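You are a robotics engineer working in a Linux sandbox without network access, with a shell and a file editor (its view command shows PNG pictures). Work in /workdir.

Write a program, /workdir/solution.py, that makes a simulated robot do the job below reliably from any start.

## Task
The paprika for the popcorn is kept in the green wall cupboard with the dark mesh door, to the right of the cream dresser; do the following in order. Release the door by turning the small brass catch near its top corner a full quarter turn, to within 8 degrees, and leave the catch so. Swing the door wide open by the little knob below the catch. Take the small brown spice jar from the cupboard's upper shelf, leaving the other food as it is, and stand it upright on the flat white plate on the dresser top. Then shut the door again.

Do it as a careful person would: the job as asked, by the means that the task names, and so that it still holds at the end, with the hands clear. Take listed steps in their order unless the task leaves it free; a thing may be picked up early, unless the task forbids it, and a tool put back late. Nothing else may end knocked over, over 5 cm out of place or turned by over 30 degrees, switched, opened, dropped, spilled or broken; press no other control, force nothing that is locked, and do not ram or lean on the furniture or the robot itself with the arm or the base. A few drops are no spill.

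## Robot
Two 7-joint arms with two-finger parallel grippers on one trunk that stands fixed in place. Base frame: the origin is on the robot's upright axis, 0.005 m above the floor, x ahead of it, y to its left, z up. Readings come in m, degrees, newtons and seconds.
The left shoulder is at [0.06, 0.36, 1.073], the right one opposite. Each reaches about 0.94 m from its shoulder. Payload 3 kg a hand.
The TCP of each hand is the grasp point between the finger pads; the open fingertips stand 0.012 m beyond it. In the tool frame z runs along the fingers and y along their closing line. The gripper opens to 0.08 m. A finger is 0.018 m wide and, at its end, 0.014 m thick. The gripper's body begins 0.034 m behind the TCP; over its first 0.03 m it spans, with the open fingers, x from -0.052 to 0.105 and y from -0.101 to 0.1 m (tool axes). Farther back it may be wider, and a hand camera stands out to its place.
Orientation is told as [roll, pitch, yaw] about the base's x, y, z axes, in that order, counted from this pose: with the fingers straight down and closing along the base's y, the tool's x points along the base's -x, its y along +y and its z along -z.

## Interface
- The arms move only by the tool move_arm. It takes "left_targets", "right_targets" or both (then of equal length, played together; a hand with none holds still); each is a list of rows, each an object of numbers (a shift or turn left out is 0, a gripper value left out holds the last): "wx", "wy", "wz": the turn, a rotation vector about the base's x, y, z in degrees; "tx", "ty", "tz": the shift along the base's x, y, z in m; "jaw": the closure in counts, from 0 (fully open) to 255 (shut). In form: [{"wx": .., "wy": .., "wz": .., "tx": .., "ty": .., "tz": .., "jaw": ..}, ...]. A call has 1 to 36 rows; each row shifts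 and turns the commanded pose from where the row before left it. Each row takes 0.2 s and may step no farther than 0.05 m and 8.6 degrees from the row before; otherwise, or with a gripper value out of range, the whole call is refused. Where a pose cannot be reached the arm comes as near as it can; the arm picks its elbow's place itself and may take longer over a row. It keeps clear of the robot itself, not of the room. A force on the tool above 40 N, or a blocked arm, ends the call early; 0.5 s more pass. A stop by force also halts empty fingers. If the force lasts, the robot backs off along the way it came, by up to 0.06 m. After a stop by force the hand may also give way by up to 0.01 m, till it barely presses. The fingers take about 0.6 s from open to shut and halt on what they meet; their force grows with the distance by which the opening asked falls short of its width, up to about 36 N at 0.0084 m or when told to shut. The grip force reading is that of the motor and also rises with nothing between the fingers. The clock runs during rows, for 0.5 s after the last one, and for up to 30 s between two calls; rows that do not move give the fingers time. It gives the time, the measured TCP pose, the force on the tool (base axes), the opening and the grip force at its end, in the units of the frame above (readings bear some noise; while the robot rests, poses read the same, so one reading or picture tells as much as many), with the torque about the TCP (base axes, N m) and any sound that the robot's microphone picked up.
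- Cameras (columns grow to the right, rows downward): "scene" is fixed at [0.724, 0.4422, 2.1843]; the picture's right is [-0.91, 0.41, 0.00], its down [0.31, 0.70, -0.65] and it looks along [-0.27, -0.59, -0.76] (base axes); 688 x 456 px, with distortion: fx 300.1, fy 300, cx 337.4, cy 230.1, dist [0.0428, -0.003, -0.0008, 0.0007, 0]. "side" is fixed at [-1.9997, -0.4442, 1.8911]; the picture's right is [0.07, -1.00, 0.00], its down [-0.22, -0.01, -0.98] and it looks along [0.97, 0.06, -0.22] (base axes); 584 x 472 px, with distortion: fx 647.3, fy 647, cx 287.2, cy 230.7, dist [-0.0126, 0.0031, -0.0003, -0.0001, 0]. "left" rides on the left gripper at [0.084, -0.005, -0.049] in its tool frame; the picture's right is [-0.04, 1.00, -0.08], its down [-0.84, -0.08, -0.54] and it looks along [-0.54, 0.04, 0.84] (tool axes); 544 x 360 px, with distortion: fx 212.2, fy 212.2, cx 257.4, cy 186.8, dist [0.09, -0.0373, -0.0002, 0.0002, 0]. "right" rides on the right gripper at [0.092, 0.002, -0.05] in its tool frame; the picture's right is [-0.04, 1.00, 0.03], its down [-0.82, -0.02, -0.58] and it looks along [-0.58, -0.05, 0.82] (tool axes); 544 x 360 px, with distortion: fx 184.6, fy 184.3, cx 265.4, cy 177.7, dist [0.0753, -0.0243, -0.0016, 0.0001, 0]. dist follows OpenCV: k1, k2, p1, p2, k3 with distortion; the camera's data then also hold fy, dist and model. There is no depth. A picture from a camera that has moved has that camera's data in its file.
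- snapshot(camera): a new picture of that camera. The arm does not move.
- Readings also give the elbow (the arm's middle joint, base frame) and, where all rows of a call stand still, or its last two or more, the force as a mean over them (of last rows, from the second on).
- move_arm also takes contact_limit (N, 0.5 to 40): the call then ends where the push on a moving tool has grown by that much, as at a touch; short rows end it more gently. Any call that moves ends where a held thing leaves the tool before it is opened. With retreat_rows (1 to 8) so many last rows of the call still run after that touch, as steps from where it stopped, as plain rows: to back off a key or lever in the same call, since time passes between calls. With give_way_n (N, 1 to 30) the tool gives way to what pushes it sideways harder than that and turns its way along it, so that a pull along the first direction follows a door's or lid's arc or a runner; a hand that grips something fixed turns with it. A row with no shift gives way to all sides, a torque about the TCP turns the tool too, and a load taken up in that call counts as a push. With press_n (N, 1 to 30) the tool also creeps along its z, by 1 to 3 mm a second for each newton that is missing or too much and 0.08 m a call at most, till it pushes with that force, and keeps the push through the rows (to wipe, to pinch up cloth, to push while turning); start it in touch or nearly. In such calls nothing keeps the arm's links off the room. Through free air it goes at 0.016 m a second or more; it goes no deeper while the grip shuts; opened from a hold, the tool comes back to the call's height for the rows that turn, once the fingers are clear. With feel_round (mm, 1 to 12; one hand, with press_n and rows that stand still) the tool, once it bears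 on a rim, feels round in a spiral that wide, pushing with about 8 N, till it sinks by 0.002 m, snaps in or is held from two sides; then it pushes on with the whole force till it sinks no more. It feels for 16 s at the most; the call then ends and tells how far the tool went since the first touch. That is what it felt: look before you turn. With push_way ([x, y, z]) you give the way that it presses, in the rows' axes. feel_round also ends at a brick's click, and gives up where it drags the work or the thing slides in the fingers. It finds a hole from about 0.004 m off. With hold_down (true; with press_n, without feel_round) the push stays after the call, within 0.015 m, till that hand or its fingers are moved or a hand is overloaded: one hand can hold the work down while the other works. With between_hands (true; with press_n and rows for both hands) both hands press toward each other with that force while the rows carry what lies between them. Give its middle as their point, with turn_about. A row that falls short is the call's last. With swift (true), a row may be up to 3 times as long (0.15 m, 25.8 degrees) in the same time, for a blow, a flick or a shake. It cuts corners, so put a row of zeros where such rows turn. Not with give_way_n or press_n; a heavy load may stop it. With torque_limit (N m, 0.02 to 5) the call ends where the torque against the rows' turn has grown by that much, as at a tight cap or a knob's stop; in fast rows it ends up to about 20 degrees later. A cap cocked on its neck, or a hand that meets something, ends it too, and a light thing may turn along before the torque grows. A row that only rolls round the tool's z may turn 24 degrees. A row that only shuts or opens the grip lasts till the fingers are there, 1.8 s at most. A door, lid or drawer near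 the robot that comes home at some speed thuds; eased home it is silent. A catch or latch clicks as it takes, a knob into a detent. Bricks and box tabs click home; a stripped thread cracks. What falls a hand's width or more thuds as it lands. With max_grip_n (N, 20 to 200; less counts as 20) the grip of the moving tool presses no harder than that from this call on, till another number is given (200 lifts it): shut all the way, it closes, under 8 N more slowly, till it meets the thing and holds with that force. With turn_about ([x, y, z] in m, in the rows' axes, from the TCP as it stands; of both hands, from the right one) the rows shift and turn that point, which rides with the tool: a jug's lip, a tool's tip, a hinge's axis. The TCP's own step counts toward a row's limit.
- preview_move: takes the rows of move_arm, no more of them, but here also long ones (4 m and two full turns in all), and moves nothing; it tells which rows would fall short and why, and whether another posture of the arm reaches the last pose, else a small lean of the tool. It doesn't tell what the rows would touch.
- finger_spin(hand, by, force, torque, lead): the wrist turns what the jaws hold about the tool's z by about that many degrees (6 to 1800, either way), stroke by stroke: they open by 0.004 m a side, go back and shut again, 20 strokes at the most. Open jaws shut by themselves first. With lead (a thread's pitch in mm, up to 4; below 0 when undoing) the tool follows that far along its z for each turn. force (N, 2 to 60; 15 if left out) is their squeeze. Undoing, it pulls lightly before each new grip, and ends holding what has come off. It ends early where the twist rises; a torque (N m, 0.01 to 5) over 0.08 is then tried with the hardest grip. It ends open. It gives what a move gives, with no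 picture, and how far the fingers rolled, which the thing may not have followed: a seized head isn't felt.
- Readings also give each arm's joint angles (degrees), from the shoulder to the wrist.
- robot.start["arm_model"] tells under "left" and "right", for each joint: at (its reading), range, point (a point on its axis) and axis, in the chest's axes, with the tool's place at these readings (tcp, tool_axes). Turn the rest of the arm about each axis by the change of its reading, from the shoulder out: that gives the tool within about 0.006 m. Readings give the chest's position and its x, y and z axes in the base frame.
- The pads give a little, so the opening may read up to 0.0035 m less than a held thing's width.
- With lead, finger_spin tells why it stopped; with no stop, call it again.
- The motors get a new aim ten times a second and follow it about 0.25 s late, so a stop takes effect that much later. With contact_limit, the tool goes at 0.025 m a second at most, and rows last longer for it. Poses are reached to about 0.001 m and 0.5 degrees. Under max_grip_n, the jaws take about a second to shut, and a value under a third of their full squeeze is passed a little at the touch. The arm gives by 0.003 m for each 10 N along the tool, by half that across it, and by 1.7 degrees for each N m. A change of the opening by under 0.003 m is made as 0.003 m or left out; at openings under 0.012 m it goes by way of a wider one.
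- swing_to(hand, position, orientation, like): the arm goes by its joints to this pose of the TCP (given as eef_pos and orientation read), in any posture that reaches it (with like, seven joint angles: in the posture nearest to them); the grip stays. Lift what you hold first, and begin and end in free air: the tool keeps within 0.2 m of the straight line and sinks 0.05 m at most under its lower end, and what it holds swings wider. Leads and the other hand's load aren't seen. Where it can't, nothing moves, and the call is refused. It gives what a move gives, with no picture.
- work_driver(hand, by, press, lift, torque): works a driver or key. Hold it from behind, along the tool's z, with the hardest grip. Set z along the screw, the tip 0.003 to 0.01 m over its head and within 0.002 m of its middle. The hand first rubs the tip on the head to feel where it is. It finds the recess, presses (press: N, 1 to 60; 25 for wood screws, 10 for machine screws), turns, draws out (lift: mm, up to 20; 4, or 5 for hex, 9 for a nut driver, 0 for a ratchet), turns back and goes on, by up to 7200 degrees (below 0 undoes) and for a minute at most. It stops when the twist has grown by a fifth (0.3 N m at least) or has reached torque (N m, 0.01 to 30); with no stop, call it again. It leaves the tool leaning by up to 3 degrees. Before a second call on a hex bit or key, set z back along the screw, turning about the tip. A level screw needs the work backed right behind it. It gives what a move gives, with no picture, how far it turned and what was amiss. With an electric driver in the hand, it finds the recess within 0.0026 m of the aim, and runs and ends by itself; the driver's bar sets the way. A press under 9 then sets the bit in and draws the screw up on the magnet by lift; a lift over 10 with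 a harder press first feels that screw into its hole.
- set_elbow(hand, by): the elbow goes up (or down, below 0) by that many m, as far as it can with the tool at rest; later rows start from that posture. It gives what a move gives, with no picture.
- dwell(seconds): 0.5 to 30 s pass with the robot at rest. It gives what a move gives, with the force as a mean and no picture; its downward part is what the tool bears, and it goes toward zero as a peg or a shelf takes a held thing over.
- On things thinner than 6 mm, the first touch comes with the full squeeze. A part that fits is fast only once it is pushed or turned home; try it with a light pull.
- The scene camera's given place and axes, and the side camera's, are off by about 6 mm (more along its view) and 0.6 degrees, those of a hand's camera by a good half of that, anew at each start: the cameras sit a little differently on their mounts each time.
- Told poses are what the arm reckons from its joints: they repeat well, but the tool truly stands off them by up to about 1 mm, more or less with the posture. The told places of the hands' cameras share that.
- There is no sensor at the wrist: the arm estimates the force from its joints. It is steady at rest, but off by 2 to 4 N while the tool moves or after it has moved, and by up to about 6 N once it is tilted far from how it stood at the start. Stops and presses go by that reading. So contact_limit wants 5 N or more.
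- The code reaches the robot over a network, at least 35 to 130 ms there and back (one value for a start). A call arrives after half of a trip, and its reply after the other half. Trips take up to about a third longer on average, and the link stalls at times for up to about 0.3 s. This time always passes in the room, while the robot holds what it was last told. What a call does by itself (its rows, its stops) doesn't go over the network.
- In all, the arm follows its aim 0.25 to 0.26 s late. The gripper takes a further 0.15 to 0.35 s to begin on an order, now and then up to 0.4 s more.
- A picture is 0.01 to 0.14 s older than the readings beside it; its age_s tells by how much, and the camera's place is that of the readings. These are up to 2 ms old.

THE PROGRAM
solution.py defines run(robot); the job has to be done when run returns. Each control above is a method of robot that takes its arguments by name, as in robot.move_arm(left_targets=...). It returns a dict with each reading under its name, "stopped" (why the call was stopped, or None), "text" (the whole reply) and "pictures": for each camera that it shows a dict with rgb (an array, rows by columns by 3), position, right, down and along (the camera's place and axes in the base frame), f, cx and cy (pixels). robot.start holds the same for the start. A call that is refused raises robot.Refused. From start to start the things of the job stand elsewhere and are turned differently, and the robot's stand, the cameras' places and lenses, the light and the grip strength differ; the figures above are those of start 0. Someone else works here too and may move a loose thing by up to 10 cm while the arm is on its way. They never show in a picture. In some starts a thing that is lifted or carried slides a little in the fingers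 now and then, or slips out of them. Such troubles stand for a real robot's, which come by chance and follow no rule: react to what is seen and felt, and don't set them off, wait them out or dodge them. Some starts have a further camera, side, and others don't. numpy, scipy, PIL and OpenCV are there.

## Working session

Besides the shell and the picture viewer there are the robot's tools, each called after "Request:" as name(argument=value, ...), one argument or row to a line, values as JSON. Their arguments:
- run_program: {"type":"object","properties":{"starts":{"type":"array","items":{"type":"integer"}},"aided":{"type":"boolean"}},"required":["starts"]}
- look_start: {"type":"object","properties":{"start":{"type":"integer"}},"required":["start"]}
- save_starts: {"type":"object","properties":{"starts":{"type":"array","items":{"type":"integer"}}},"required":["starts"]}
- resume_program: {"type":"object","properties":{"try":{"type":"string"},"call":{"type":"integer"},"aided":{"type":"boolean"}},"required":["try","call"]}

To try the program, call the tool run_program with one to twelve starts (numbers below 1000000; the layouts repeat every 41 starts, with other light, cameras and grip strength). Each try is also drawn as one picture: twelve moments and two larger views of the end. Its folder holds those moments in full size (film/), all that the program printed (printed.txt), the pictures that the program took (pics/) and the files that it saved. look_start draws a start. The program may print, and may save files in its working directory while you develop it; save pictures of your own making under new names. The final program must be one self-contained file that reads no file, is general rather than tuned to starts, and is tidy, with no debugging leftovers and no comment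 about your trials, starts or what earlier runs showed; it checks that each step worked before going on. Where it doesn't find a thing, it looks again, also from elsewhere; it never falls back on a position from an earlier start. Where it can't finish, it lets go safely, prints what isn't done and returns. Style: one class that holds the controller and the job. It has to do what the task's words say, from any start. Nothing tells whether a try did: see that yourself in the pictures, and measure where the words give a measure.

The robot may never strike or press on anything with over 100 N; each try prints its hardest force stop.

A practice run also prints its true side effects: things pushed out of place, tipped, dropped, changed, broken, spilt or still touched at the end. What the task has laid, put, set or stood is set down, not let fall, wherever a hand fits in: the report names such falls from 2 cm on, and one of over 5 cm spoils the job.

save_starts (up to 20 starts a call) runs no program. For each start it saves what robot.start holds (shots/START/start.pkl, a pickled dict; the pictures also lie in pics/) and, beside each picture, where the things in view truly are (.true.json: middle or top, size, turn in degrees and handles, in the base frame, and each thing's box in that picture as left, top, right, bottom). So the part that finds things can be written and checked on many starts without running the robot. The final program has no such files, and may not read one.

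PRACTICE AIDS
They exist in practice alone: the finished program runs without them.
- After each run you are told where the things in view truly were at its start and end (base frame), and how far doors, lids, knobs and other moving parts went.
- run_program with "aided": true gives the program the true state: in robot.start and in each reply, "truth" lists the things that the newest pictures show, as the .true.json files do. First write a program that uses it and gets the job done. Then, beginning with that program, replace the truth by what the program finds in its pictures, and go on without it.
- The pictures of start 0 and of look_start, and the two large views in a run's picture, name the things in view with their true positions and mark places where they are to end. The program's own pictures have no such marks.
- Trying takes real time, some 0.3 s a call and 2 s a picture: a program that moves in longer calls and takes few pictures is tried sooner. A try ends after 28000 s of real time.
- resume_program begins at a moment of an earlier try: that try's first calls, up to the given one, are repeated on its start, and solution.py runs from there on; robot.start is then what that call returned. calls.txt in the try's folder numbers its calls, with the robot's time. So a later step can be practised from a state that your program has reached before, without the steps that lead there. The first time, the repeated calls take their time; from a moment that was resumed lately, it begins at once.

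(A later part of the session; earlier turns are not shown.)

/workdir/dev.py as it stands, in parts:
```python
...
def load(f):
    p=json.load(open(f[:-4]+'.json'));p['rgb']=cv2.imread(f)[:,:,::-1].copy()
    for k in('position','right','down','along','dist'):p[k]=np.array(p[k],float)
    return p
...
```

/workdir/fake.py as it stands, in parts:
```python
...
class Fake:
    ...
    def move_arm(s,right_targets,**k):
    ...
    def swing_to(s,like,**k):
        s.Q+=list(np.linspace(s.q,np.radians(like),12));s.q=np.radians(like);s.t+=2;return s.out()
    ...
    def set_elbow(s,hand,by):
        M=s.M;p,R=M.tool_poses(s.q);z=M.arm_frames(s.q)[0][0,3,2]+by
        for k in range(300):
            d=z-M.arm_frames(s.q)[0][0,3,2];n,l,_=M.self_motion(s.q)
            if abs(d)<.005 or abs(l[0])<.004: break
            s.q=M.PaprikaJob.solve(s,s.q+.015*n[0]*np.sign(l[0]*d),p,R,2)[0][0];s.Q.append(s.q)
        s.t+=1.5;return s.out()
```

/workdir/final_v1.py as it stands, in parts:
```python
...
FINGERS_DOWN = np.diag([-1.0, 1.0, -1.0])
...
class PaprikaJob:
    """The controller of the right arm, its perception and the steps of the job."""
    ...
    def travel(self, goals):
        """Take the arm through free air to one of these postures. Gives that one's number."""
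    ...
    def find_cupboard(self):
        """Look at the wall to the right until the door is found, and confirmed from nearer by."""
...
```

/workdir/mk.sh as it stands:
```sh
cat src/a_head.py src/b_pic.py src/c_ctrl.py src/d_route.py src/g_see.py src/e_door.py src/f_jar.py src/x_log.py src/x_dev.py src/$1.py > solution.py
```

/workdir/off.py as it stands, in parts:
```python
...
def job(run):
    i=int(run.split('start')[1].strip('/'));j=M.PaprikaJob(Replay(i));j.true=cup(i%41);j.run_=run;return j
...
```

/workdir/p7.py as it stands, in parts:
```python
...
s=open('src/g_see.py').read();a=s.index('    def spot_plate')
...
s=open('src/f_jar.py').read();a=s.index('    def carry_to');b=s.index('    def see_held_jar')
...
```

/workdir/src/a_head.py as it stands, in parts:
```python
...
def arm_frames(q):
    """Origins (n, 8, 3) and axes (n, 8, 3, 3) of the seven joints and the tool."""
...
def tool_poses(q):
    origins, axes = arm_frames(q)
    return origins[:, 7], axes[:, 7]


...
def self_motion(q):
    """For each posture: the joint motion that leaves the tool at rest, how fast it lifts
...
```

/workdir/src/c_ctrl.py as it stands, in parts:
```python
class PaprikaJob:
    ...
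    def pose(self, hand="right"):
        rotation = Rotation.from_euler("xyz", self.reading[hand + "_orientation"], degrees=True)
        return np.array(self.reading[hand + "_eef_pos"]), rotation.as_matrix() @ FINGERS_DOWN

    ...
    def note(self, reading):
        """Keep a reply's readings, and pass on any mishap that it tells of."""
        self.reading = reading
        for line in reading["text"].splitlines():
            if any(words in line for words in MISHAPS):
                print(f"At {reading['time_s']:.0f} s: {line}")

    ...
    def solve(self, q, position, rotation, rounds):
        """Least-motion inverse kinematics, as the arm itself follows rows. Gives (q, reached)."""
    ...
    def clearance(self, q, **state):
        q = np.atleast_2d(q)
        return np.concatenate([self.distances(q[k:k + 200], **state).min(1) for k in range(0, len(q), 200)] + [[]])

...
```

```bash
cd /workdir && export OMP_NUM_THREADS=1 OPENBLAS_NUM_THREADS=1 && ls runs | tail -40 && cat sub.py pr.sh sm.sh && grep -n "set_e" runs/041_start36/printed.txt | cut -c1-330 | head -40
```

```text
030_start87
030_start90
030_start97
030_start99
031_start130
031_start131
031_start134
031_start137
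032_start20
032_start21
032_start22
032_start23
032_start24
033_start22
034_start22
035_start25
035_start26
035_start27
035_start28
035_start29
035_start30
036_start25
037_start25
039_start31
039_start32
039_start33
039_start34
039_start35
039_start36
039_start37
039_start38
039_start39
039_start40
041_start33
041_start36
041_start39
042_start36
043_start36
044_start36
045_start36
def sub(f,a,b):
    f='src/'+f+'.py';s=open(f).read();assert s.count(a)==1,(f,a,s.count(a));open(f,'w').write(s.replace(a,b))
sed 's/ t[0-9.]* / /; s/stops so far.*N //; s/; the commanded pose.*//; s/ *$//' runs/$1/printed.txt | cut -c1-${2:-200}
for r in runs/$1; do echo "== $r"; sh pr.sh ${r#runs/} 300 | grep -E 'Not done|leant|Error|REFUSED|stopped|heard|catch_angle|plan_way|fit_held|cpu|None' | grep -vE 'move_ \[[0-9]+,(18|10)\].*force on the tool ch' | sed 's/ p\[.*\] F/ F/; s/ T\[[^]]*\]//; s/  */ /g; s/(right hand): //; s/the force on the tool changed.*/force/; s/catch_angle/ca/; s/plan_way_in/pw/' | cut -c1-130 | tr '\n' ';'; echo; done
28:  23 set_e [-0.01503145613595835] t65.9 p[0.4748,-0.1149,1.1857] q[-6,-36,45,143,-56,44,-168] F[1.1,1.1,0.1] T[-0.18,-0.01,0.12] g0.0551 [90.0, 0.0]
55:  48 set_e [-0.05793357383597986] t135.5 p[0.5013,-0.559,1.4857] q[-98,-44,62,96,-40,77,-115] F[1.8,2.7,-1.1] T[0.14,0.19,-0.17] g0.08 [90.0, 105.0]
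56:  49 set_e [-0.06405503999018647] t136.8 p[0.5012,-0.5584,1.4857] q[-111,-62,56,98,-16,68,-129] F[0.7,1.8,-0.4] T[0.03,0.15,-0.01] g0.08 [90.0, 105.0]
74:  65 set_e [-0.05694196487357961] t189.1 p[0.4111,-0.6034,1.5523] q[60,55,-129,87,-17,81,-96] F[0.1,1.3,0.3] T[0.17,0.24,-0.1] g0.08 [90.0, 105.0]
75:  66 set_e [-0.057315922012108] t190.4 p[0.4107,-0.6034,1.5524] q[44,70,-138,87,7,79,-110] F[0.4,1.8,-0.1] T[0.12,0.11,-0.06] g0.08 [90.0, 105.0]
77:  68 set_e [0.008315820401822323] t193.5 p[0.396,-0.7102,1.5117] q[32,73,-129,91,-3,72,-108] F[-0.6,2.9,0.2] T[0.3,0.14,0.24] g0.08 [90.0, 105.0]
82:  71 set_e [-0.009628321898707878] t198.1 p[0.3897,-0.7555,1.5066] q[25,75,-128,91,0,66,-108] F[-0.2,3.9,-0.6] T[0.13,0.09,0.23] g0.08 [90.0, 105.0]
84:  73 set_e [0.007238023999989181] t201.2 p[0.3836,-0.795,1.5049] q[22,73,-125,90,-4,62,-105] F[-0.2,3.6,-0.7] T[0.23,0.17,0.18] g0.08 [90.0, 105.0]
86:  75 set_e [-0.00572816468556225] t203.7 p[0.3712,-0.8161,1.5055] q[18,73,-124,88,-1,61,-105] F[-0.7,3.5,-0.1] T[0.39,0.04,0.2] g0.08 [90.0, 105.0]
91:  78 set_e [0.007085530846443696] t207.2 p[0.3587,-0.8301,1.5019] q[17,70,-122,86,-3,64,-104] F[1.4,2.6,0.6] T[0.22,0.27,-0.03] g0.08 [90.0, 105.0]
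96:  81 set_e [-0.008776122166586738] t211.1 p[0.3527,-0.8515,1.4973] q[14,69,-122,85,0,63,-107] F[-1.6,2.7,-0.3] T[0.33,0.3,0.09] g0.08 [90.0, 105.0]
99:  84 set_e [0.0063551761343372225] t215.4 p[0.334,-0.9028,1.4795] q[10,62,-115,81,-1,61,-108] F[0.3,2.7,0.7] T[0.24,0.11,-0.02] g0.08 [90.0, 105.0]
103:  88 set_e [-0.006950872065369259] t221.3 p[0.3445,-0.8722,1.4941] q[11,68,-120,83,1,62,-109] F[-0.2,2.5,-0.6] T[0.36,0.29,0.06] g0.0443 [90.0, 105.0]
105:  90 set_e [0.015407923440556411] t226.7 p[0.3725,-0.7834,1.509] q[23,72,-124,90,-9,65,-102] F[0.1,2.9,-0.9] T[0.3,0.37,0.09] g0.0442 [90.0, 105.0]
107:  92 set_e [-0.013416281299145624] t229.8 p[0.3793,-0.7438,1.5121] q[26,74,-128,91,-5,68,-106] F[-0.4,2.7,-0.5] T[0.18,0.18,0.12] g0.0442 [90.0, 105.0]
113:  97 set_e [0.032251874663112634] t239.9 p[0.5827,-0.2724,1.3098] q[91,77,-112,100,-2,80,-86] F[-0.3,1.5,-0.3] T[0.09,0.18,0.08] g0.0442 [90.0, 105.0]
116:  99 set_e [-0.02197348389452713] t244.7 p[0.6677,0.0577,1.0072] q[94,88,-84,79,2,62,-81] F[2.4,0.8,-1.3] T[-0.06,0.17,-0.09] g0.0442 [90.0, 105.0]
126:  107 set_e [-0.01347620460341514] t249.2 p[0.6983,0.0327,1.0069] q[91,86,-82,80,-1,57,-80] F[2.2,1.6,-0.8] T[-0.18,0.04,-0.27] g0.0442 [90.0, 105.0]
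181:  153 set_e [-0.08378833156470367] t288.6 p[0.3648,-0.7236,1.5084] q[26,74,-130,89,1,76,-112] F[-0.3,1.5,-1.8] T[0.24,0.25,0.09] g0.0441 [90.0, 105.0]
183:  155 set_e [0.009079019038579213] t290.3 p[0.3826,-0.7143,1.5185] q[29,74,-130,90,-2,72,-110] F[-0.1,1.4,-2.2] T[0.2,0.12,0.04] g0.0441 [90.0, 105.0]
185:  157 set_e [-0.007068705522693005] t293.4 p[0.3776,-0.7519,1.5145] q[23,76,-129,90,0,68,-109] F[-1.5,2.6,-0.3] T[0.22,0.2,0.05] g0.0441 [90.0, 105.0]
187:  159 set_e [0.012076643898264235] t296.5 p[0.3706,-0.7925,1.5094] q[19,75,-126,89,-4,64,-106] F[-0.9,2.5,-0.5] T[0.32,0.08,0.14] g0.0441 [90.0, 105.0]
190:  162 set_e [-0.007468235204070247] t303.3 p[0.3335,-0.9029,1.4909] q[7,64,-118,79,4,63,-112] F[0,3,-1.4] T[0.03,0.15,0.11] g0.0441 [90.0, 105.0]
194:  166 set_e [-0.005518218590093268] t311.5 p[0.3476,-0.872,1.4926] q[10,70,-122,83,6,62,-112] F[-0.8,2.9,-0.1] T[0.2,0.13,0.17] g0.08 [90.0, 105.0]
196:  168 set_e [0.011824110480970203] t316.4 p[0.3824,-0.7978,1.5048] q[19,76,-126,89,2,63,-108] F[-0.5,1.5,0.4] T[0.34,0.25,0.11] g0.08 [90.0, 105.0]
198:  170 set_e [0.006152220866140198] t319.5 p[0.3899,-0.7587,1.5084] q[26,73,-127,90,-1,66,-107] F[-1.1,2.3,0.3] T[0.25,0.23,0.1] g0.08 [90.0, 105.0]
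200:  172 set_e [-0.014153256896221485] t322.5 p[0.3953,-0.7223,1.515] q[29,74,-130,90,2,70,-111] F[0.3,2.5,-0.7] T[0.1,0.21,0.15] g0.08 [90.0, 105.0]
207:  178 set_e [0.07809663729007932] t343.6 p[0.6642,-0.3206,1.2334] q[73,32,-88,85,22,88,-70] F[0.4,-0.6,-0.4] T[0.08,0.08,-0.12] g0.055 [90.0, 105.0]
210:  181 set_e [0.040113247116362105] t352.5 p[0.0818,-0.2097,0.8938] q[87,35,-31,146,28,115,-13] F[0.8,3.1,-0.3] T[0.26,0.22,0.15] g0.055 [90.0, 105.0]
228:  198 set_e [-0.04247116204271251] t410.8 p[0.1289,-0.4411,1.3329] q[-22,-92,-37,146,32,100,4] F[3.8,0.5,-0.5] T[-0.08,-0.03,0.37] g0.055 [90.0, 105.0]
246:  215 set_e [-0.02030676564129563] t452.6 p[0.6329,-0.6477,1.4481] q[-126,-62,66,101,-23,28,-106] F[1,1.8,-1.3] T[-0.23,0.24,-0.13] g0.0545 [90.0, -0.0]
```

```bash
cd /workdir && grep -l "leant" runs/04*/printed.txt; for r in 042 043 044 045; do echo == $r; grep -n -B3 -A2 "leant" runs/${r}_start36/printed.txt | sed 's/ T\[[^]]*\]//' | cut -c1-420 | head -20; done
```

```text
== 042
== 043
== 044
== 045
```

```bash
cd /workdir && for r in 042 043 044 045; do echo == $r; cat runs/${r}_start36/printed.txt | cut -c1-300 | grep -v "^left\|^chest" | head -14; done; grep -n set_elbow runs/039_start36/calls.txt | head -30; ls runs/039_start36
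```

```text
== 042
{'right_eef_pos': [0.2996, -0.1796, 0.9973], 'right_orientation': [60.7, -5.9, -132.3], 'right_wrist_force': [1.8, -0.7, -0.6], 'right_wrist_torque': [-0.12, 0.19, -0.06], 'right_finger_gap': 0.0795, 'right_gripper_force': 0.0, 'right_joint angles': [27.7, -30.6, 41.0, 164.1, -41.1, 68.4, -144.7], '
== 043
{'right_eef_pos': [0.2997, -0.1793, 0.9978], 'right_orientation': [60.8, -5.8, -132.4], 'right_wrist_force': [1.1, 0.0, -0.6], 'right_wrist_torque': [-0.27, 0.14, 0.04], 'right_finger_gap': 0.0795, 'right_gripper_force': 0.0, 'right_joint angles': [102.0, -26.6, -32.9, 160.6, -60.7, 93.5, -127.6], '
== 044
{'right_eef_pos': [0.3456, -0.833, 1.4719], 'right_orientation': [-38.5, 58.4, -12.8], 'right_wrist_force': [-0.8, 1.7, 0.5], 'right_wrist_torque': [0.23, 0.16, 0.05], 'right_finger_gap': 0.0795, 'right_gripper_force': 0.0, 'right_joint angles': [-7.1, 74.0, -137.0, 60.6, 33.2, 101.1, -117.4], 'righ
== 045
{'right_eef_pos': [0.346, -0.8328, 1.4721], 'right_orientation': [-38.7, 58.4, -12.9], 'right_wrist_force': [-0.6, 2.6, -0.7], 'right_wrist_torque': [0.18, 0.1, -0.06], 'right_finger_gap': 0.0795, 'right_gripper_force': 0.0, 'right_joint angles': [-8.9, 75.5, -139.8, 60.4, 36.5, 102.1, -118.7], 'rig
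29:29 84.5 s set_elbow
50:50 136.8 s set_elbow
53:53 144.6 s set_elbow
66:66 193.6 s set_elbow
69:69 199.2 s set_elbow
72:72 205.2 s set_elbow
76:76 216.7 s set_elbow
86:86 243.8 s set_elbow
96:96 278.5 s set_elbow
99:99 285.9 s set_elbow
101:101 288.0 s set_elbow
104:104 292.4 s set_elbow
106:106 295.4 s set_elbow
110:110 300.9 s set_elbow
113:113 305.6 s set_elbow
115:115 308.7 s set_elbow
117:117 311.2 s set_elbow
125:125 328.3 s set_elbow
127:127 330.9 s set_elbow
128:128 331.8 s set_elbow
131:131 335.8 s set_elbow
133:133 339.2 s set_elbow
136:136 342.4 s set_elbow
140:140 346.6 s set_elbow
142:142 349.3 s set_elbow
147:147 358.1 s set_elbow
149:149 361.4 s set_elbow
151:151 364.0 s set_elbow
155:155 372.5 s set_elbow
156:156 373.8 s set_elbow
calls.txt
film
film.png
pics
printed.txt
solution.py
```

```bash
cd /workdir && export OMP_NUM_THREADS=1 OPENBLAS_NUM_THREADS=1 && cat runs/043_start36/printed.txt | cut -c300-1500; cat > q31.py <<'E'
from off import *
np.set_printoptions(precision=3,suppress=True,linewidth=200)
j=job('start36');j.hinge,j.axes=j.true;j.door=105
q0=np.radians([27.7,-30.6,41,164.1,-41.1,68.4,-144.7]);p,R=tool_poses(q0)
print(np.degrees(j.low),np.degrees(j.high))
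for sg in(1,-1):
    q=q0;prev=self_motion(q)[0][0]*np.sign(self_motion(q)[1][0])*sg
    for k in range(16):
        n,l,m=self_motion(q);s=np.sign(n[0]@prev);prev=n[0]*s
        print(sg,k,np.degrees(q).round(),arm_frames(q)[0][0,3,2].round(4),(l*s).round(3),j.clearance(q).round(3))
        q=j.solve(q+.15*prev,p,R,4)[0][0]
E
python q31.py
```

```text
'right_elbow': [0.1199, -0.428, 1.387], 'right hand out of reach, approached as far as the arm can': 'row 1'}
[-164.  -99. -164.    6. -164.  -33. -209.] [164.  99. 164. 174. 164. 179. 119.]
1 0 [  28.  -31.   41.  164.  -41.   68. -145.] 1.3767 [0.046] [0.069]
1 1 [  33.  -28.   36.  164.  -44.   71. -143.] 1.3827 [0.035] [0.071]
1 2 [  38.  -27.   30.  163.  -46.   73. -141.] 1.3873 [0.026] [0.072]
1 3 [  44.  -25.   25.  163.  -48.   75. -139.] 1.3906 [0.019] [0.072]
1 4 [  49.  -24.   19.  163.  -49.   76. -138.] 1.3931 [0.014] [0.06]
1 5 [  55.  -24.   13.  163.  -51.   78. -136.] 1.3948 [0.009] [0.048]
1 6 [  61.  -23.    7.  162.  -52.   80. -135.] 1.3958 [0.005] [0.038]
1 7 [  67.  -23.    2.  162.  -53.   82. -134.] 1.3962 [0.001] [0.027]
1 8 [  72.  -23.   -4.  162.  -55.   83. -133.] 1.3962 [-0.002] [0.016]
1 9 [  78.  -23.  -10.  162.  -56.   85. -132.] 1.3956 [-0.006] [0.004]
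1 10 [  84.  -23.  -16.  161.  -57.   87. -131.] 1.3945 [-0.01] [-0.008]
1 11 [  90.  -24.  -21.  161.  -58.   89. -130.] 1.3927 [-0.014] [-0.021]
1 12 [  96.  -25.  -27.  161.  -59.   91. -129.] 1.3902 [-0.02] [-0.033]
1 13 [ 102.  -27.  -33.  161.  -61.   93. -128.] 1.3867 [-0.027] [-0.046]
1 14 [ 107.  -28.  -38.  160.  -62.   96. -126.] 1.382 [-0.036] [-0.06]
1 15 [ 113.  -30.  -43.  160.  -63.   99. -125.] 1.3758 [-0.048] [-0.058]
-1 0 [  28.  -31.   41.  164.  -41.   68. -145.] 1.3767 [-0.046] [0.069]
-1 1 [  23.  -33.   46.  164.  -38.   66. -147.] 1.3689 [-0.059] [0.066]
-1 2 [  19.  -36.   51.  165.  -35.   64. -150.] 1.3591 [-0.073] [0.063]
-1 3 [  15.  -39.   55.  165.  -31.   62. -153.] 1.3472 [-0.087] [0.06]
-1 4 [  12.  -43.   59.  166.  -27.   60. -157.] 1.3332 [-0.1] [0.058]
-1 5 [   9.  -47.   63.  166.  -22.   58. -160.] 1.3174 [-0.112] [0.055]
-1 6 [   7.  -50.   66.  166.  -17.   57. -164.] 1.2998 [-0.122] [0.053]
-1 7 [   5.  -54.   69.  167.  -12.   56. -168.] 1.2809 [-0.131] [0.051]
-1 8 [   3.  -58.   72.  167.   -7.   55. -172.] 1.2606 [-0.139] [0.042]
-1 9 [   2.  -62.   75.  167.   -1.   55. -177.] 1.2392 [-0.147] [0.033]
-1 10 [   1.  -66.   78.  167.    4.   55. -181.] 1.2165 [-0.155] [0.024]
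-1 11 [   0.  -70.   80.  167.   10.   55. -185.] 1.1926 [-0.164] [0.017]
-1 12 [  -1.  -75.   83.  167.   15.   56. -190.] 1.1675 [-0.173] [0.01]
-1 13 [  -1.  -79.   85.  166.   21.   58. -194.] 1.1409 [-0.182] [0.004]
-1 14 [  -2.  -84.   87.  166.   26.   60. -198.] 1.1131 [-0.19] [-0.001]
-1 15 [  -2.  -88.   89.  165.   31.   62. -202.] 1.0839 [-0.198] [-0.004]
```

```bash
cd /workdir && grep -n -A16 "def elbow_room" runs/039_start36/solution.py | tail -14; head -3 runs/042_start36/calls.txt runs/043_start36/calls.txt; tail -n 3 runs/042_start36/calls.txt runs/043_start36/calls.txt; cat > q32.py <<'E'
from off import *
np.set_printoptions(precision=3,suppress=True,linewidth=200)
D=[]
for f in sorted(glob.glob('runs/*/log.pkl')):
    try: L=pickle.load(open(f,'rb'))
    except Exception: continue
    for (n0,k0,a0),(n,k,a) in zip(L,L[1:]):
        if n=='set_elbow':
            q0,q1=np.radians([a0['right_joint angles'],a['right_joint angles']]);l0,l1=np.abs(self_motion(np.array([q0,q1]))[1])
            D.append([k['by']*1000,(a['right_elbow'][2]-a0['right_elbow'][2])*1000,l0,l1,np.linalg.norm(q1-q0),a['time_s']-a0['time_s'],any('out of reach' in x for x in a),int(f.split('/')[1][:3]),int(f.split('start')[1].split('/')[0])])
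D=np.array(D);np.save('elb.npy',D);print(len(D))
low=D[np.minimum(D[:,2],D[:,3])<.06];print(low[np.argsort(low[:,3])][:60])
print(D[D[:,6]>0])
E
python q32.py
```

```text
702-        Near its highest or lowest place the elbow might swing either way, which counts as no room.
703-        """
704-        swing, height = [self.joints()], arm_frames(q)[0][0, 3, 2]
705-        for _ in range(100):
706-            (idle,), (lift,), _ = self_motion(swing[-1])
707-            rest = height - arm_frames(swing[-1])[0][0, 3, 2]
708-            if abs(rest) < 0.0015:
709-                return self.clearance(swing).min()
710-            if abs(lift) < LEAST_LIFT:
711-                break
712-            swing.append(self.solve(swing[-1] + idle * np.clip(rest / lift, -0.08, 0.08), *self.pose(), 2)[0][0])
713-        return -1
714-
715-    def follow(self, way):
==> runs/042_start36/calls.txt <==
1 0.8 s move_arm
2 6.2 s move_arm
3 6.2 s snapshot

==> runs/043_start36/calls.txt <==
1 0.8 s move_arm
2 6.2 s move_arm
3 6.2 s snapshot
==> runs/042_start36/calls.txt <==
50 136.8 s set_elbow
51 139.6 s move_arm
52 142.2 s move_arm

==> runs/043_start36/calls.txt <==
51 139.6 s move_arm
52 142.2 s move_arm
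53 144.6 s set_elbowTraceback (most recent call last):
  File "/workdir/q32.py", line 7, in <module>
    for (n0,k0,a0),(n,k,a) in zip(L,L[1:]):
        ^^^^^^^^^^
ValueError: too many values to unpack (expected 3)
```

```bash
cd /workdir && export OMP_NUM_THREADS=1 OPENBLAS_NUM_THREADS=1 && sed -i 's/^    for (n0,k0,a0)/    if not L or len(L[0])!=3: continue\n    for (n0,k0,a0)/' q32.py && python q32.py
```

```text
787
[[ 69.849  68.      0.123   0.039   0.797   1.4     0.     25.     60.   ]
 [ 12.638  10.1     0.063   0.042   0.173   1.      0.     25.      1.   ]
 [-14.534 -12.1     0.053   0.042   0.251   1.      0.     30.     90.   ]
 [  6.404   4.9     0.055   0.042   0.098   1.      0.     31.    134.   ]
 [ 13.659   9.      0.068   0.042   0.167   1.      0.     30.     87.   ]
 [ -5.883  -4.3     0.038   0.043   0.098   0.9     0.     30.     99.   ]
 [ -6.208  -6.3     0.048   0.043   0.121   1.1     0.     31.    131.   ]
 [ 17.272  13.2     0.068   0.044   0.26    1.1     0.     27.     92.   ]
 [ 15.954  14.1     0.063   0.044   0.259   1.1     0.     25.      7.   ]
 [ 62.022  60.2     0.1     0.044   0.805   1.4     0.     41.     39.   ]
 [ -5.845  -3.      0.041   0.044   0.059   1.      0.     23.     17.   ]
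 [  5.724   2.8     0.043   0.044   0.05    1.      0.     30.     90.   ]
 [ 29.502  27.1     0.079   0.045   0.435   1.2     0.     27.     89.   ]
 [ 20.506  21.      0.062   0.045   0.388   1.1     0.     23.     60.   ]
 [ -5.606  -1.      0.045   0.045   0.028   1.2     0.     30.     97.   ]
 [ 12.249  10.2     0.059   0.046   0.186   0.9     0.     26.      2.   ]
 [ 16.182  14.1     0.065   0.046   0.263   1.1     0.     25.     60.   ]
 [ 23.254  20.2     0.069   0.046   0.333   1.1     0.     23.     18.   ]
 [ 45.125  43.9     0.094   0.046   0.625   1.4     0.     23.     17.   ]
 [ 40.113  36.2     0.099   0.046   0.515   1.3     0.     41.     36.   ]
 [  7.172   3.1     0.055   0.047   0.058   0.9     0.     23.     60.   ]
 [-26.382 -23.1     0.061   0.047   0.429   1.2     0.     23.      7.   ]
 [ 14.357  12.2     0.053   0.047   0.242   1.1     0.     41.     33.   ]
 [-21.059 -17.      0.058   0.047   0.341   1.2     0.     30.     90.   ]
 [ 15.878  15.      0.069   0.048   0.26    1.      0.     30.     99.   ]
 [-84.399 -81.9     0.069   0.048   1.24    1.7     0.     25.     60.   ]
 [ 59.431  54.1     0.097   0.048   0.783   1.4     0.     26.      2.   ]
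 [ 15.01   12.      0.053   0.048   0.236   1.      0.     31.    137.   ]
 [ 11.705   7.9     0.053   0.048   0.165   1.      0.     25.     51.   ]
 [  8.566   4.      0.056   0.048   0.082   1.      0.     30.     99.   ]
 [ -8.325  -5.      0.052   0.048   0.101   1.      0.     26.      1.   ]
 [  8.623   3.9     0.056   0.048   0.078   0.9     0.     22.      4.   ]
 [-20.647 -18.8     0.061   0.049   0.333   1.2     0.     26.      1.   ]
 [ -8.024  -5.      0.052   0.049   0.082   0.9     0.     26.      1.   ]
 [-13.993  -9.3     0.057   0.049   0.164   1.      0.     30.     90.   ]
 [-16.651 -14.      0.062   0.049   0.26    1.1     0.     31.    131.   ]
 [ 64.191  59.      0.081   0.05    0.879   1.4     0.     23.     10.   ]
 [-14.041  -8.9     0.058   0.05    0.171   1.      0.     31.    131.   ]
 [ 29.897  29.2     0.083   0.05    0.435   1.1     0.     25.      7.   ]
 [  5.515   2.8     0.053   0.05    0.059   1.3     0.     23.     17.   ]
 [ -6.689  -7.1     0.055   0.05    0.12    1.      0.     25.      1.   ]
 [ 11.667  11.1     0.066   0.05    0.187   1.1     0.     23.     17.   ]
 [-15.572 -14.8     0.063   0.051   0.264   1.1     0.     25.      7.   ]
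 [ 49.708  47.1     0.106   0.051   0.619   1.4     0.     27.    100.   ]
 [137.53  132.9     0.178   0.051   1.132   1.7     0.     30.    129.   ]
 [ 29.362  23.8     0.088   0.051   0.355   1.1     0.     31.    134.   ]
 [-79.816 -78.9     0.052   0.051   1.368   1.8     0.     30.    130.   ]
 [-48.69  -50.2     0.077   0.052   0.736   1.3     0.     26.      0.   ]
 [-23.823 -19.      0.063   0.052   0.33    1.1     0.     23.      7.   ]
 [ -8.367  -4.8     0.055   0.052   0.08    1.      0.     30.     90.   ]
 [ 19.856  13.      0.065   0.053   0.218   1.2     0.     27.     94.   ]
 [ -7.378  -4.2     0.049   0.053   0.083   0.9     0.     31.    130.   ]
 [-13.488  -9.8     0.061   0.053   0.181   1.1     0.     30.     90.   ]
 [ -5.966  -4.9     0.057   0.053   0.088   0.9     0.     26.      1.   ]
 [ 37.113  37.1     0.073   0.053   0.549   1.2     0.     25.     51.   ]
 [-25.899 -22.9     0.054   0.053   0.42    1.2     0.     41.     33.   ]
 [  9.114   4.9     0.05    0.053   0.085   0.9     0.     26.      1.   ]
 [ -9.012  -1.9     0.056   0.053   0.043   1.      0.     30.     90.   ]
 [-13.627  -9.9     0.061   0.053   0.169   1.      0.     25.      7.   ]
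 [ -6.285  -3.8     0.05    0.053   0.074   0.9     0.     23.     17.   ]]
[]
```

```bash
cd /workdir && grep -n -A3 "def keep_elbow" final_v1.py; cat runs/036_start25/printed.txt runs/037_start25/printed.txt | cut -c1-600; cat > src/x_t11.py <<'E'
def run(robot):
    j=PaprikaJob(robot);j.find_cupboard()
    q0=np.radians([27.7,-30.6,41,164.1,-41.1,68.4,-144.7]);j.travel(q0[None])
    p,R=tool_poses(q0);o=Rotation.from_matrix(R[0]@FINGERS_DOWN).as_euler('xyz',degrees=True)
    for by in (.004,.006,.008,.010,.012,.014,.017,.02,.03):
        a=robot.swing_to(hand='right',position=p[0].tolist(),orientation=o.tolist(),like=np.degrees(q0).tolist())
        b=robot.set_elbow(hand='right',by=by)
        print(by,a['right_joint angles'][:4],a['right_elbow'][2],b['right_joint angles'][:4],b['right_elbow'][2],[k for k in b if 'reach' in k])
E
sh mk.sh x_t11
```

```text
1242:    def keep_elbow(self, q):
1243-        """Set the elbow as in this posture, unless it is so near its highest place that its height tells nothing."""
1244-        return abs(self_motion(self.joints())[1][0]) < 0.025 or self.set_elbow_like(q)
1245-
{'right_eef_pos': [0.19, -0.4208, 1.0487], 'right_orientation': [-128.4, -9.1, -77.5], 'right_wrist_force': [0.9, 0.3, 0.3], 'right_wrist_torque': [-0.33, 0.14, 0.43], 'right_finger_gap': 0.0546, 'right_gripper_force': 0.2, 'right_joint angles': [20.7, 20.3, -23.4, 148.7, -15.4, 138.6, 87.7], 'right_elbow': [0.241, -0.327, 1.3431], "right joints allow a turn about the tool's z of": [0.0, -340.0]}
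{'right_eef_pos': [0.1903, -0.42, 1.0488], 'right_orientation': [-128.3, -9.0, -77.2], 'right_wrist_force': [1.0, 0.9, 0.8], 'right_wrist_torque': [-0.31, 0.17, 0.32], 'right_finger_gap': 0.0546, 'right_gripper_force': 0.2, 'right_joint angles': [5.0, 18.8, -9.2, 148.3, -14.5, 139.9, 93.7], 'right_elbow': [0.239, -0.358, 1.3461], 'right hand out of reach, approached as far as the arm can': 'row 1'}
```

Request:
run_program(
  starts=[36],
  aided=true,
)

```text
start 36: the program ran to its end; ended at 38 s after 27 calls; force stops 0; side effects: none; picture: runs/046_start36/film.png
truly, at the start (base frame, m): meat safe catch middle [0.659, -0.767, 1.499], turned to -0.0 degrees (shut 0.0, open 90.0); meat safe door middle [0.462, -0.782, 1.419], turned to 0.0 degrees (shut 0.0, open 105.0); spice jar middle [0.325, -0.903, 1.467], turned -22.0 degrees; enamel plate middle [0.682, 0.054, 0.869], turned 175.0 degrees; dial scale pan middle [0.786, -0.463, 1.057], slid to 0.0 (shut 0.0, open 0.03); enamel mug middle [0.903, -0.303, 1.439], turned 171.0 degrees; grater crank middle [0.74, 0.489, 0.947], turned to 0.0 degrees (shut 0.0, open 360.0); napkin ring drawer middle [0.964, -0.514, 1.315], slid to 0.0 (shut 0.0, open 0.122); dial scale middle [0.787, -0.463, 0.939], turned -92.0 degrees; toothpick drawer middle [0.975, -0.175, 1.315], slid to 0.0 (shut 0.0, open 0.122)
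truly, at the end (base frame, m): meat safe catch middle [0.659, -0.767, 1.499], turned to -0.0 degrees (shut 0.0, open 90.0); meat safe door middle [0.462, -0.782, 1.419], turned to 0.0 degrees (shut 0.0, open 105.0); spice jar middle [0.325, -0.903, 1.467], turned -22.0 degrees; enamel plate middle [0.682, 0.054, 0.869], turned 175.0 degrees; popcorn bowl middle [0.693, -0.21, 0.894], turned -2.0 degrees; grater crank middle [0.74, 0.489, 0.947], turned to 0.0 degrees (shut 0.0, open 360.0)
truly, parts that move: meat safe catch turns from 0 (shut) to 90 (open) degrees: -0 at the start, -0 to -0 on the way, -0 at the end; meat safe door turns from 0 (shut) to 105 (open) degrees: 0 at the start, 0 to 0 on the way, 0 at the end; dial scale pan slides from 0 (shut) to 30 (open) mm: 0 at the start, 0 to 0 on the way, 0 at the end; grater crank turns from 0 (shut) to 360 (open) degrees: 0 at the start, 0 to 0 on the way, 0 at the end; napkin ring drawer slides from 0 (shut) to 122 (open) mm: 0 at the start, 0 to 0 on the way, 0 at the end; toothpick drawer slides from 0 (shut) to 122 (open) mm: 0 at the start, 0 to 0 on the way, 0 at the end
0.004 [28.4, -30.0, 40.1, 163.8] 1.378 [28.4, -30.1, 40.1, 163.8] 1.378 []
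0.006 [28.4, -30.1, 40.1, 163.8] 1.378 [31.8, -28.7, 36.5, 163.6] 1.3819 []
0.008 [30.0, -29.4, 38.4, 163.7] 1.3801 [31.2, -28.9, 37.2, 163.7] 1.3809 []
0.01 [29.8, -29.5, 38.6, 163.8] 1.3799 [34.5, -27.7, 33.8, 163.5] 1.3852 []
0.012 [29.4, -29.7, 39.0, 163.8] 1.3791 [38.5, -26.5, 29.7, 163.3] 1.388 []
0.014 [29.5, -29.9, 39.1, 164.0] 1.3791 [41.2, -26.1, 27.1, 163.3] 1.389 []
0.017 [29.2, -29.8, 39.4, 163.9] 1.379 [45.1, -25.0, 23.2, 163.0] 1.3908 []
0.02 [29.5, -29.9, 39.0, 164.0] 1.379 [50.8, -24.2, 17.2, 162.8] 1.3942 []
0.03 [29.1, -29.9, 39.5, 163.9] 1.3791 [51.6, -24.0, 16.5, 162.7] 1.394 []
```

```bash
cd /workdir && cat > solution.py <<'E'
def run(robot):
    def show(t,b): print(t,b.get('right_joint angles'),b.get('right_elbow'),[l for l in b['text'].split('\n') if not l.startswith(('left_','right_','chest','time'))])
    show('start',robot.start)
    show('prev',robot.preview_move(right_targets=[{'tx':0},{'tz':0.002},{'tx':0.004}]))
    show('still',robot.move_arm(right_targets=[{'tx':0}]))
    show('up6',robot.set_elbow(hand='right',by=0.006))
    show('up6',robot.set_elbow(hand='right',by=0.006))
E
```

```text
(no output)
```

Request:
resume_program(
  try="039_start36",
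  call=52,
)

```text
start 36: the program ran to its end; ended at 145 s after 4 calls; force stops 0; side effects: none; picture: runs/047_start36/film.png
truly, at the start (base frame, m): meat safe catch middle [0.659, -0.767, 1.499], turned to -0.0 degrees (shut 0.0, open 90.0); meat safe door middle [0.462, -0.782, 1.419], turned to 0.0 degrees (shut 0.0, open 105.0); spice jar middle [0.325, -0.903, 1.467], turned -22.0 degrees; enamel plate middle [0.682, 0.054, 0.869], turned 175.0 degrees; dial scale pan middle [0.786, -0.463, 1.057], slid to 0.0 (shut 0.0, open 0.03); enamel mug middle [0.903, -0.303, 1.439], turned 171.0 degrees; grater crank middle [0.74, 0.489, 0.947], turned to 0.0 degrees (shut 0.0, open 360.0); napkin ring drawer middle [0.964, -0.514, 1.315], slid to 0.0 (shut 0.0, open 0.122); dial scale middle [0.787, -0.463, 0.939], turned -92.0 degrees; toothpick drawer middle [0.975, -0.175, 1.315], slid to 0.0 (shut 0.0, open 0.122)
truly, at the end (base frame, m): meat safe catch middle [0.674, -0.768, 1.514], turned to 90.0 degrees (shut 0.0, open 90.0); meat safe door middle [0.23, -0.575, 1.419], turned to 105.0 degrees (shut 0.0, open 105.0); spice jar middle [0.325, -0.903, 1.467], turned -22.0 degrees; enamel plate middle [0.682, 0.054, 0.869], turned 175.0 degrees; popcorn bowl middle [0.693, -0.21, 0.894], turned -2.0 degrees; grater crank middle [0.74, 0.489, 0.947], turned to 0.0 degrees (shut 0.0, open 360.0)
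truly, parts that move: meat safe catch turns from 0 (shut) to 90 (open) degrees: -0 at the start, -0 to 90 on the way, 90 at the end; meat safe door turns from 0 (shut) to 105 (open) degrees: 0 at the start, 0 to 105 on the way, 105 at the end; dial scale pan slides from 0 (shut) to 30 (open) mm: 0 at the start, 0 to 0 on the way, 0 at the end; grater crank turns from 0 (shut) to 360 (open) degrees: 0 at the start, 0 to 0 on the way, 0 at the end; napkin ring drawer slides from 0 (shut) to 122 (open) mm: 0 at the start, 0 to 0 on the way, 0 at the end; toothpick drawer slides from 0 (shut) to 122 (open) mm: 0 at the start, 0 to 0 on the way, 0 at the end
start [27.7, -30.6, 41.0, 164.1, -41.1, 68.4, -144.7] [-0.0601, -0.362, 1.377] ["right joints allow a turn about the tool's z of: [320.0, -70.0]"]
prev None None ['every row is in reach']
still [27.7, -30.5, 41.1, 164.0, -41.0, 68.5, -144.6] [-0.0601, -0.362, 1.377] ["right joints allow a turn about the tool's z of: [320.0, -70.0]"]
up6 [29.7, -29.6, 38.8, 163.9, -42.2, 69.3, -143.7] [-0.0529, -0.3649, 1.38] []
up6 [33.6, -28.1, 34.9, 163.7, -44.0, 70.9, -142.2] [-0.0399, -0.3697, 1.3841] []
```

```bash
cd /workdir && cat > solution.py <<'E'
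def run(robot):
    def show(t,b): print(t,b.get('right_joint angles')[:4],b.get('right_elbow')[2],[l[:30] for l in b['text'].split('\n') if not l.startswith(('left_','right_','chest','time','right joints'))])
    for by in (.0145,.013,.012,.011,.010,.009,.008,.015,.016):
        b=robot.set_elbow(hand='right',by=by);show(by,b)
        if b['right_joint angles'][0]>60: return
        show('back',robot.set_elbow(hand='right',by=1.374-b['right_elbow'][2]))
E
```

```text
(no output)
```

Request:
resume_program(
  try="039_start36",
  call=52,
)

```text
start 36: the program ran to its end; ended at 161 s after 18 calls; force stops 0; side effects: none; picture: runs/048_start36/film.png
truly, at the start (base frame, m): meat safe catch middle [0.659, -0.767, 1.499], turned to -0.0 degrees (shut 0.0, open 90.0); meat safe door middle [0.462, -0.782, 1.419], turned to 0.0 degrees (shut 0.0, open 105.0); spice jar middle [0.325, -0.903, 1.467], turned -22.0 degrees; enamel plate middle [0.682, 0.054, 0.869], turned 175.0 degrees; dial scale pan middle [0.786, -0.463, 1.057], slid to 0.0 (shut 0.0, open 0.03); enamel mug middle [0.903, -0.303, 1.439], turned 171.0 degrees; grater crank middle [0.74, 0.489, 0.947], turned to 0.0 degrees (shut 0.0, open 360.0); napkin ring drawer middle [0.964, -0.514, 1.315], slid to 0.0 (shut 0.0, open 0.122); dial scale middle [0.787, -0.463, 0.939], turned -92.0 degrees; toothpick drawer middle [0.975, -0.175, 1.315], slid to 0.0 (shut 0.0, open 0.122)
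truly, at the end (base frame, m): meat safe catch middle [0.674, -0.768, 1.514], turned to 90.0 degrees (shut 0.0, open 90.0); meat safe door middle [0.23, -0.575, 1.419], turned to 105.0 degrees (shut 0.0, open 105.0); spice jar middle [0.325, -0.903, 1.467], turned -22.0 degrees; enamel plate middle [0.682, 0.054, 0.869], turned 175.0 degrees; popcorn bowl middle [0.693, -0.21, 0.894], turned -2.0 degrees; grater crank middle [0.74, 0.489, 0.947], turned to 0.0 degrees (shut 0.0, open 360.0)
truly, parts that move: meat safe catch turns from 0 (shut) to 90 (open) degrees: -0 at the start, -0 to 90 on the way, 90 at the end; meat safe door turns from 0 (shut) to 105 (open) degrees: 0 at the start, 0 to 105 on the way, 105 at the end; dial scale pan slides from 0 (shut) to 30 (open) mm: 0 at the start, 0 to 0 on the way, 0 at the end; grater crank turns from 0 (shut) to 360 (open) degrees: 0 at the start, 0 to 0 on the way, 0 at the end; napkin ring drawer slides from 0 (shut) to 122 (open) mm: 0 at the start, 0 to 0 on the way, 0 at the end; toothpick drawer slides from 0 (shut) to 122 (open) mm: 0 at the start, 0 to 0 on the way, 0 at the end
0.0145 [36.1, -27.2, 32.3, 163.4] 1.386 []
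back [28.1, -30.3, 40.6, 163.9] 1.3771 []
0.013 [36.3, -27.2, 32.2, 163.4] 1.386 []
back [28.3, -30.2, 40.3, 163.9] 1.378 []
0.012 [37.0, -26.9, 31.4, 163.4] 1.387 []
back [28.4, -30.1, 40.3, 163.9] 1.378 []
0.011 [33.6, -28.1, 34.8, 163.6] 1.3838 []
back [28.0, -30.3, 40.6, 164.0] 1.3771 []
0.01 [33.7, -28.1, 34.8, 163.6] 1.3839 []
back [27.9, -30.4, 40.8, 164.0] 1.3768 []
0.009 [33.7, -28.1, 34.8, 163.6] 1.3839 []
back [27.8, -30.4, 40.9, 163.9] 1.3771 []
0.008 [29.9, -29.5, 38.7, 163.8] 1.3799 []
back [27.7, -30.5, 41.0, 164.0] 1.377 []
0.015 [40.1, -26.1, 28.2, 163.2] 1.3888 []
back [28.0, -30.3, 40.7, 163.9] 1.3772 []
0.016 [39.6, -26.2, 28.7, 163.2] 1.388 []
back [27.7, -30.4, 41.0, 163.9] 1.377 []
```

```bash
cd /workdir && cat > solution.py <<'E'
def run(robot):
    def show(t,b): print(t,b['time_s'],b.get('right_joint angles')[:4],b.get('right_elbow')[2],[l[:30] for l in b['text'].split('\n') if not l.startswith(('left_','right_','chest','time','right joints'))])
    for by in (-.02,-.04,-.07,-.1,-.13,-.16):
        b=robot.set_elbow(hand='right',by=by);show(by,b)
        if b['right_joint angles'][0]>60: return
        for _ in range(3):
            if b['right_elbow'][2]<1.37: b=robot.set_elbow(hand='right',by=1.379-b['right_elbow'][2]);show('back',b)
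E
```

```text
(no output)
```

Request:
resume_program(
  try="039_start36",
  call=52,
)

```text
start 36: the program ran to its end; ended at 159 s after 12 calls; force stops 0; side effects: none; picture: runs/049_start36/film.png
truly, at the start (base frame, m): meat safe catch middle [0.659, -0.767, 1.499], turned to -0.0 degrees (shut 0.0, open 90.0); meat safe door middle [0.462, -0.782, 1.419], turned to 0.0 degrees (shut 0.0, open 105.0); spice jar middle [0.325, -0.903, 1.467], turned -22.0 degrees; enamel plate middle [0.682, 0.054, 0.869], turned 175.0 degrees; dial scale pan middle [0.786, -0.463, 1.057], slid to 0.0 (shut 0.0, open 0.03); enamel mug middle [0.903, -0.303, 1.439], turned 171.0 degrees; grater crank middle [0.74, 0.489, 0.947], turned to 0.0 degrees (shut 0.0, open 360.0); napkin ring drawer middle [0.964, -0.514, 1.315], slid to 0.0 (shut 0.0, open 0.122); dial scale middle [0.787, -0.463, 0.939], turned -92.0 degrees; toothpick drawer middle [0.975, -0.175, 1.315], slid to 0.0 (shut 0.0, open 0.122)
truly, at the end (base frame, m): meat safe catch middle [0.674, -0.768, 1.514], turned to 90.0 degrees (shut 0.0, open 90.0); meat safe door middle [0.23, -0.575, 1.419], turned to 105.0 degrees (shut 0.0, open 105.0); spice jar middle [0.325, -0.903, 1.467], turned -22.0 degrees; enamel plate middle [0.682, 0.054, 0.869], turned 175.0 degrees; popcorn bowl middle [0.693, -0.21, 0.894], turned -2.0 degrees; grater crank middle [0.74, 0.489, 0.947], turned to 0.0 degrees (shut 0.0, open 360.0)
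truly, parts that move: meat safe catch turns from 0 (shut) to 90 (open) degrees: -0 at the start, -0 to 90 on the way, 90 at the end; meat safe door turns from 0 (shut) to 105 (open) degrees: 0 at the start, 0 to 105 on the way, 105 at the end; dial scale pan slides from 0 (shut) to 30 (open) mm: 0 at the start, 0 to 0 on the way, 0 at the end; grater crank turns from 0 (shut) to 360 (open) degrees: 0 at the start, 0 to 0 on the way, 0 at the end; napkin ring drawer slides from 0 (shut) to 122 (open) mm: 0 at the start, 0 to 0 on the way, 0 at the end; toothpick drawer slides from 0 (shut) to 122 (open) mm: 0 at the start, 0 to 0 on the way, 0 at the end
-0.02 143.2 [20.2, -34.8, 49.1, 164.6] 1.363 []
back 144.2 [27.5, -30.5, 41.2, 164.0] 1.377 []
-0.04 145.4 [13.2, -41.0, 57.3, 165.4] 1.341 []
back 146.6 [25.0, -31.9, 43.8, 164.2] 1.3729 []
-0.07 147.9 [6.8, -50.0, 66.0, 166.4] 1.302 []
back 149.3 [24.9, -32.0, 44.0, 164.3] 1.372 []
-0.1 150.8 [4.4, -55.0, 70.1, 166.7] 1.2772 []
back 152.2 [27.7, -30.5, 41.0, 164.0] 1.3769 []
-0.13 153.9 [2.7, -59.7, 73.5, 166.9] 1.253 []
back 155.5 [27.6, -30.5, 41.1, 164.0] 1.3771 []
-0.16 157.2 [0.7, -66.9, 78.4, 166.8] 1.2119 []
back 159.0 [27.0, -30.8, 41.7, 164.1] 1.3758 []
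```

```bash
cd /workdir && cp runs/039_start36/solution.py solution.py && cat >> solution.py <<'E'

class Stop(BaseException): pass
class Spy:
    def __init__(s,r): s.r=r;s.start=r.start;s.Refused=r.Refused;s.n=0;s.last=r.start
    def __getattr__(s,name):
        def call(**k):
            s.n+=1
            if name=='set_elbow': print(s.n,k,s.last['right_joint angles'],s.last['time_s'])
            if s.n>=53: raise Stop
            a=getattr(s.r,name)(**k)
            if 'right_elbow' in a: s.last=a
            return a
        return call
def run(robot):
    try: PaprikaJob(Spy(robot)).run()
    except Stop: pass
E
```

```text
(no output)
```

Request:
run_program(
  starts=[36],
  aided=true,
)

```text
start 36: the program ran to its end; ended at 144 s after 52 calls; force stops 0; side effects: none; picture: runs/050_start36/film.png
truly, at the start (base frame, m): meat safe catch middle [0.659, -0.767, 1.499], turned to -0.0 degrees (shut 0.0, open 90.0); meat safe door middle [0.462, -0.782, 1.419], turned to 0.0 degrees (shut 0.0, open 105.0); spice jar middle [0.325, -0.903, 1.467], turned -22.0 degrees; enamel plate middle [0.682, 0.054, 0.869], turned 175.0 degrees; dial scale pan middle [0.786, -0.463, 1.057], slid to 0.0 (shut 0.0, open 0.03); enamel mug middle [0.903, -0.303, 1.439], turned 171.0 degrees; grater crank middle [0.74, 0.489, 0.947], turned to 0.0 degrees (shut 0.0, open 360.0); napkin ring drawer middle [0.964, -0.514, 1.315], slid to 0.0 (shut 0.0, open 0.122); dial scale middle [0.787, -0.463, 0.939], turned -92.0 degrees; toothpick drawer middle [0.975, -0.175, 1.315], slid to 0.0 (shut 0.0, open 0.122)
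truly, at the end (base frame, m): meat safe catch middle [0.674, -0.768, 1.514], turned to 90.0 degrees (shut 0.0, open 90.0); meat safe door middle [0.23, -0.575, 1.419], turned to 105.0 degrees (shut 0.0, open 105.0); spice jar middle [0.325, -0.903, 1.467], turned -22.0 degrees; enamel plate middle [0.682, 0.054, 0.869], turned 175.0 degrees; popcorn bowl middle [0.693, -0.21, 0.894], turned -2.0 degrees; toothpick drawer middle [0.975, -0.175, 1.315], slid to 0.0 (shut 0.0, open 0.122); piping drawer middle [0.978, -0.063, 1.315], slid to 0.0 (shut 0.0, open 0.122); popcorn maker switch middle [0.843, -0.004, 0.906], turned to -30.0 degrees (shut -30.0, open 30.0); enamel mug middle [0.944, -0.112, 1.439], turned -142.0 degrees; mould drawer middle [0.981, 0.05, 1.315], slid to 0.0 (shut 0.0, open 0.122); grater crank middle [0.74, 0.489, 0.947], turned to 0.0 degrees (shut 0.0, open 360.0); enamel mug middle [0.903, -0.303, 1.439], turned 171.0 degrees; dial scale pan middle [0.786, -0.463, 1.057], slid to 0.0 (shut 0.0, open 0.03); enamel mug middle [0.948, 0.023, 1.439], turned -142.0 degrees; popcorn maker middle [0.91, -0.006, 0.987], turned -92.0 degrees; maize crock middle [0.892, -0.246, 0.899], turned -92.0 degrees
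truly, parts that move: meat safe catch turns from 0 (shut) to 90 (open) degrees: -0 at the start, -0 to 90 on the way, 90 at the end; meat safe door turns from 0 (shut) to 105 (open) degrees: 0 at the start, 0 to 105 on the way, 105 at the end; dial scale pan slides from 0 (shut) to 30 (open) mm: 0 at the start, 0 to 0 on the way, 0 at the end; grater crank turns from 0 (shut) to 360 (open) degrees: 0 at the start, 0 to 0 on the way, 0 at the end; napkin ring drawer slides from 0 (shut) to 122 (open) mm: 0 at the start, 0 to 0 on the way, 0 at the end; toothpick drawer slides from 0 (shut) to 122 (open) mm: 0 at the start, 0 to 0 on the way, 0 at the end; tea ball drawer slides from 0 (shut) to 122 (open) mm: 0 at the start, 0 to 0 on the way, 0 at the end; calendar weekday dial turns from 0 (shut) to 270 (open) degrees: 2.7 at the start, 2.7 to 2.7 on the way, 2.7 at the end
39 {'hand': 'right', 'by': 0.013496201859591436} [-27.4, -75.5, -21.8, 103.0, 34.6, 83.4, -35.2] 103.2
45 {'hand': 'right', 'by': -0.04771416956574459} [-100.7, -31.3, 81.7, 70.2, -51.4, 56.2, -116.5] 123.5
```

```bash
cd /workdir && cat > src/x_t11.py <<'E'
def run(robot):
    j=PaprikaJob(robot);j.find_cupboard()
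    for q0,bys in (([27.7,-30.6,41,164.1,-41.1,68.4,-144.7],(-.008,-.012,-.18,-.2,-.23,-.26,.06,.1)),([20.7, 20.3, -23.4, 148.7, -15.4, 138.6, 87.7],(.006,.008,.012,.02,-.008,-.02,-.05))):
        q0=np.radians(q0);j.travel(q0[None])
        p,R=tool_poses(q0);o=Rotation.from_matrix(R[0]@FINGERS_DOWN).as_euler('xyz',degrees=True)
        for by in bys:
            a=robot.swing_to(hand='right',position=p[0].tolist(),orientation=o.tolist(),like=np.degrees(q0).tolist())
            b=robot.set_elbow(hand='right',by=by);j.note(b);j.aim=j.pose()
            print(by,a['right_joint angles'][:3],a['right_elbow'][2],b['right_joint angles'][:4],b['right_elbow'][2],[k[:22] for k in b if 'reach' in k])
E
sh mk.sh x_t11
```

```text
(no output)
```

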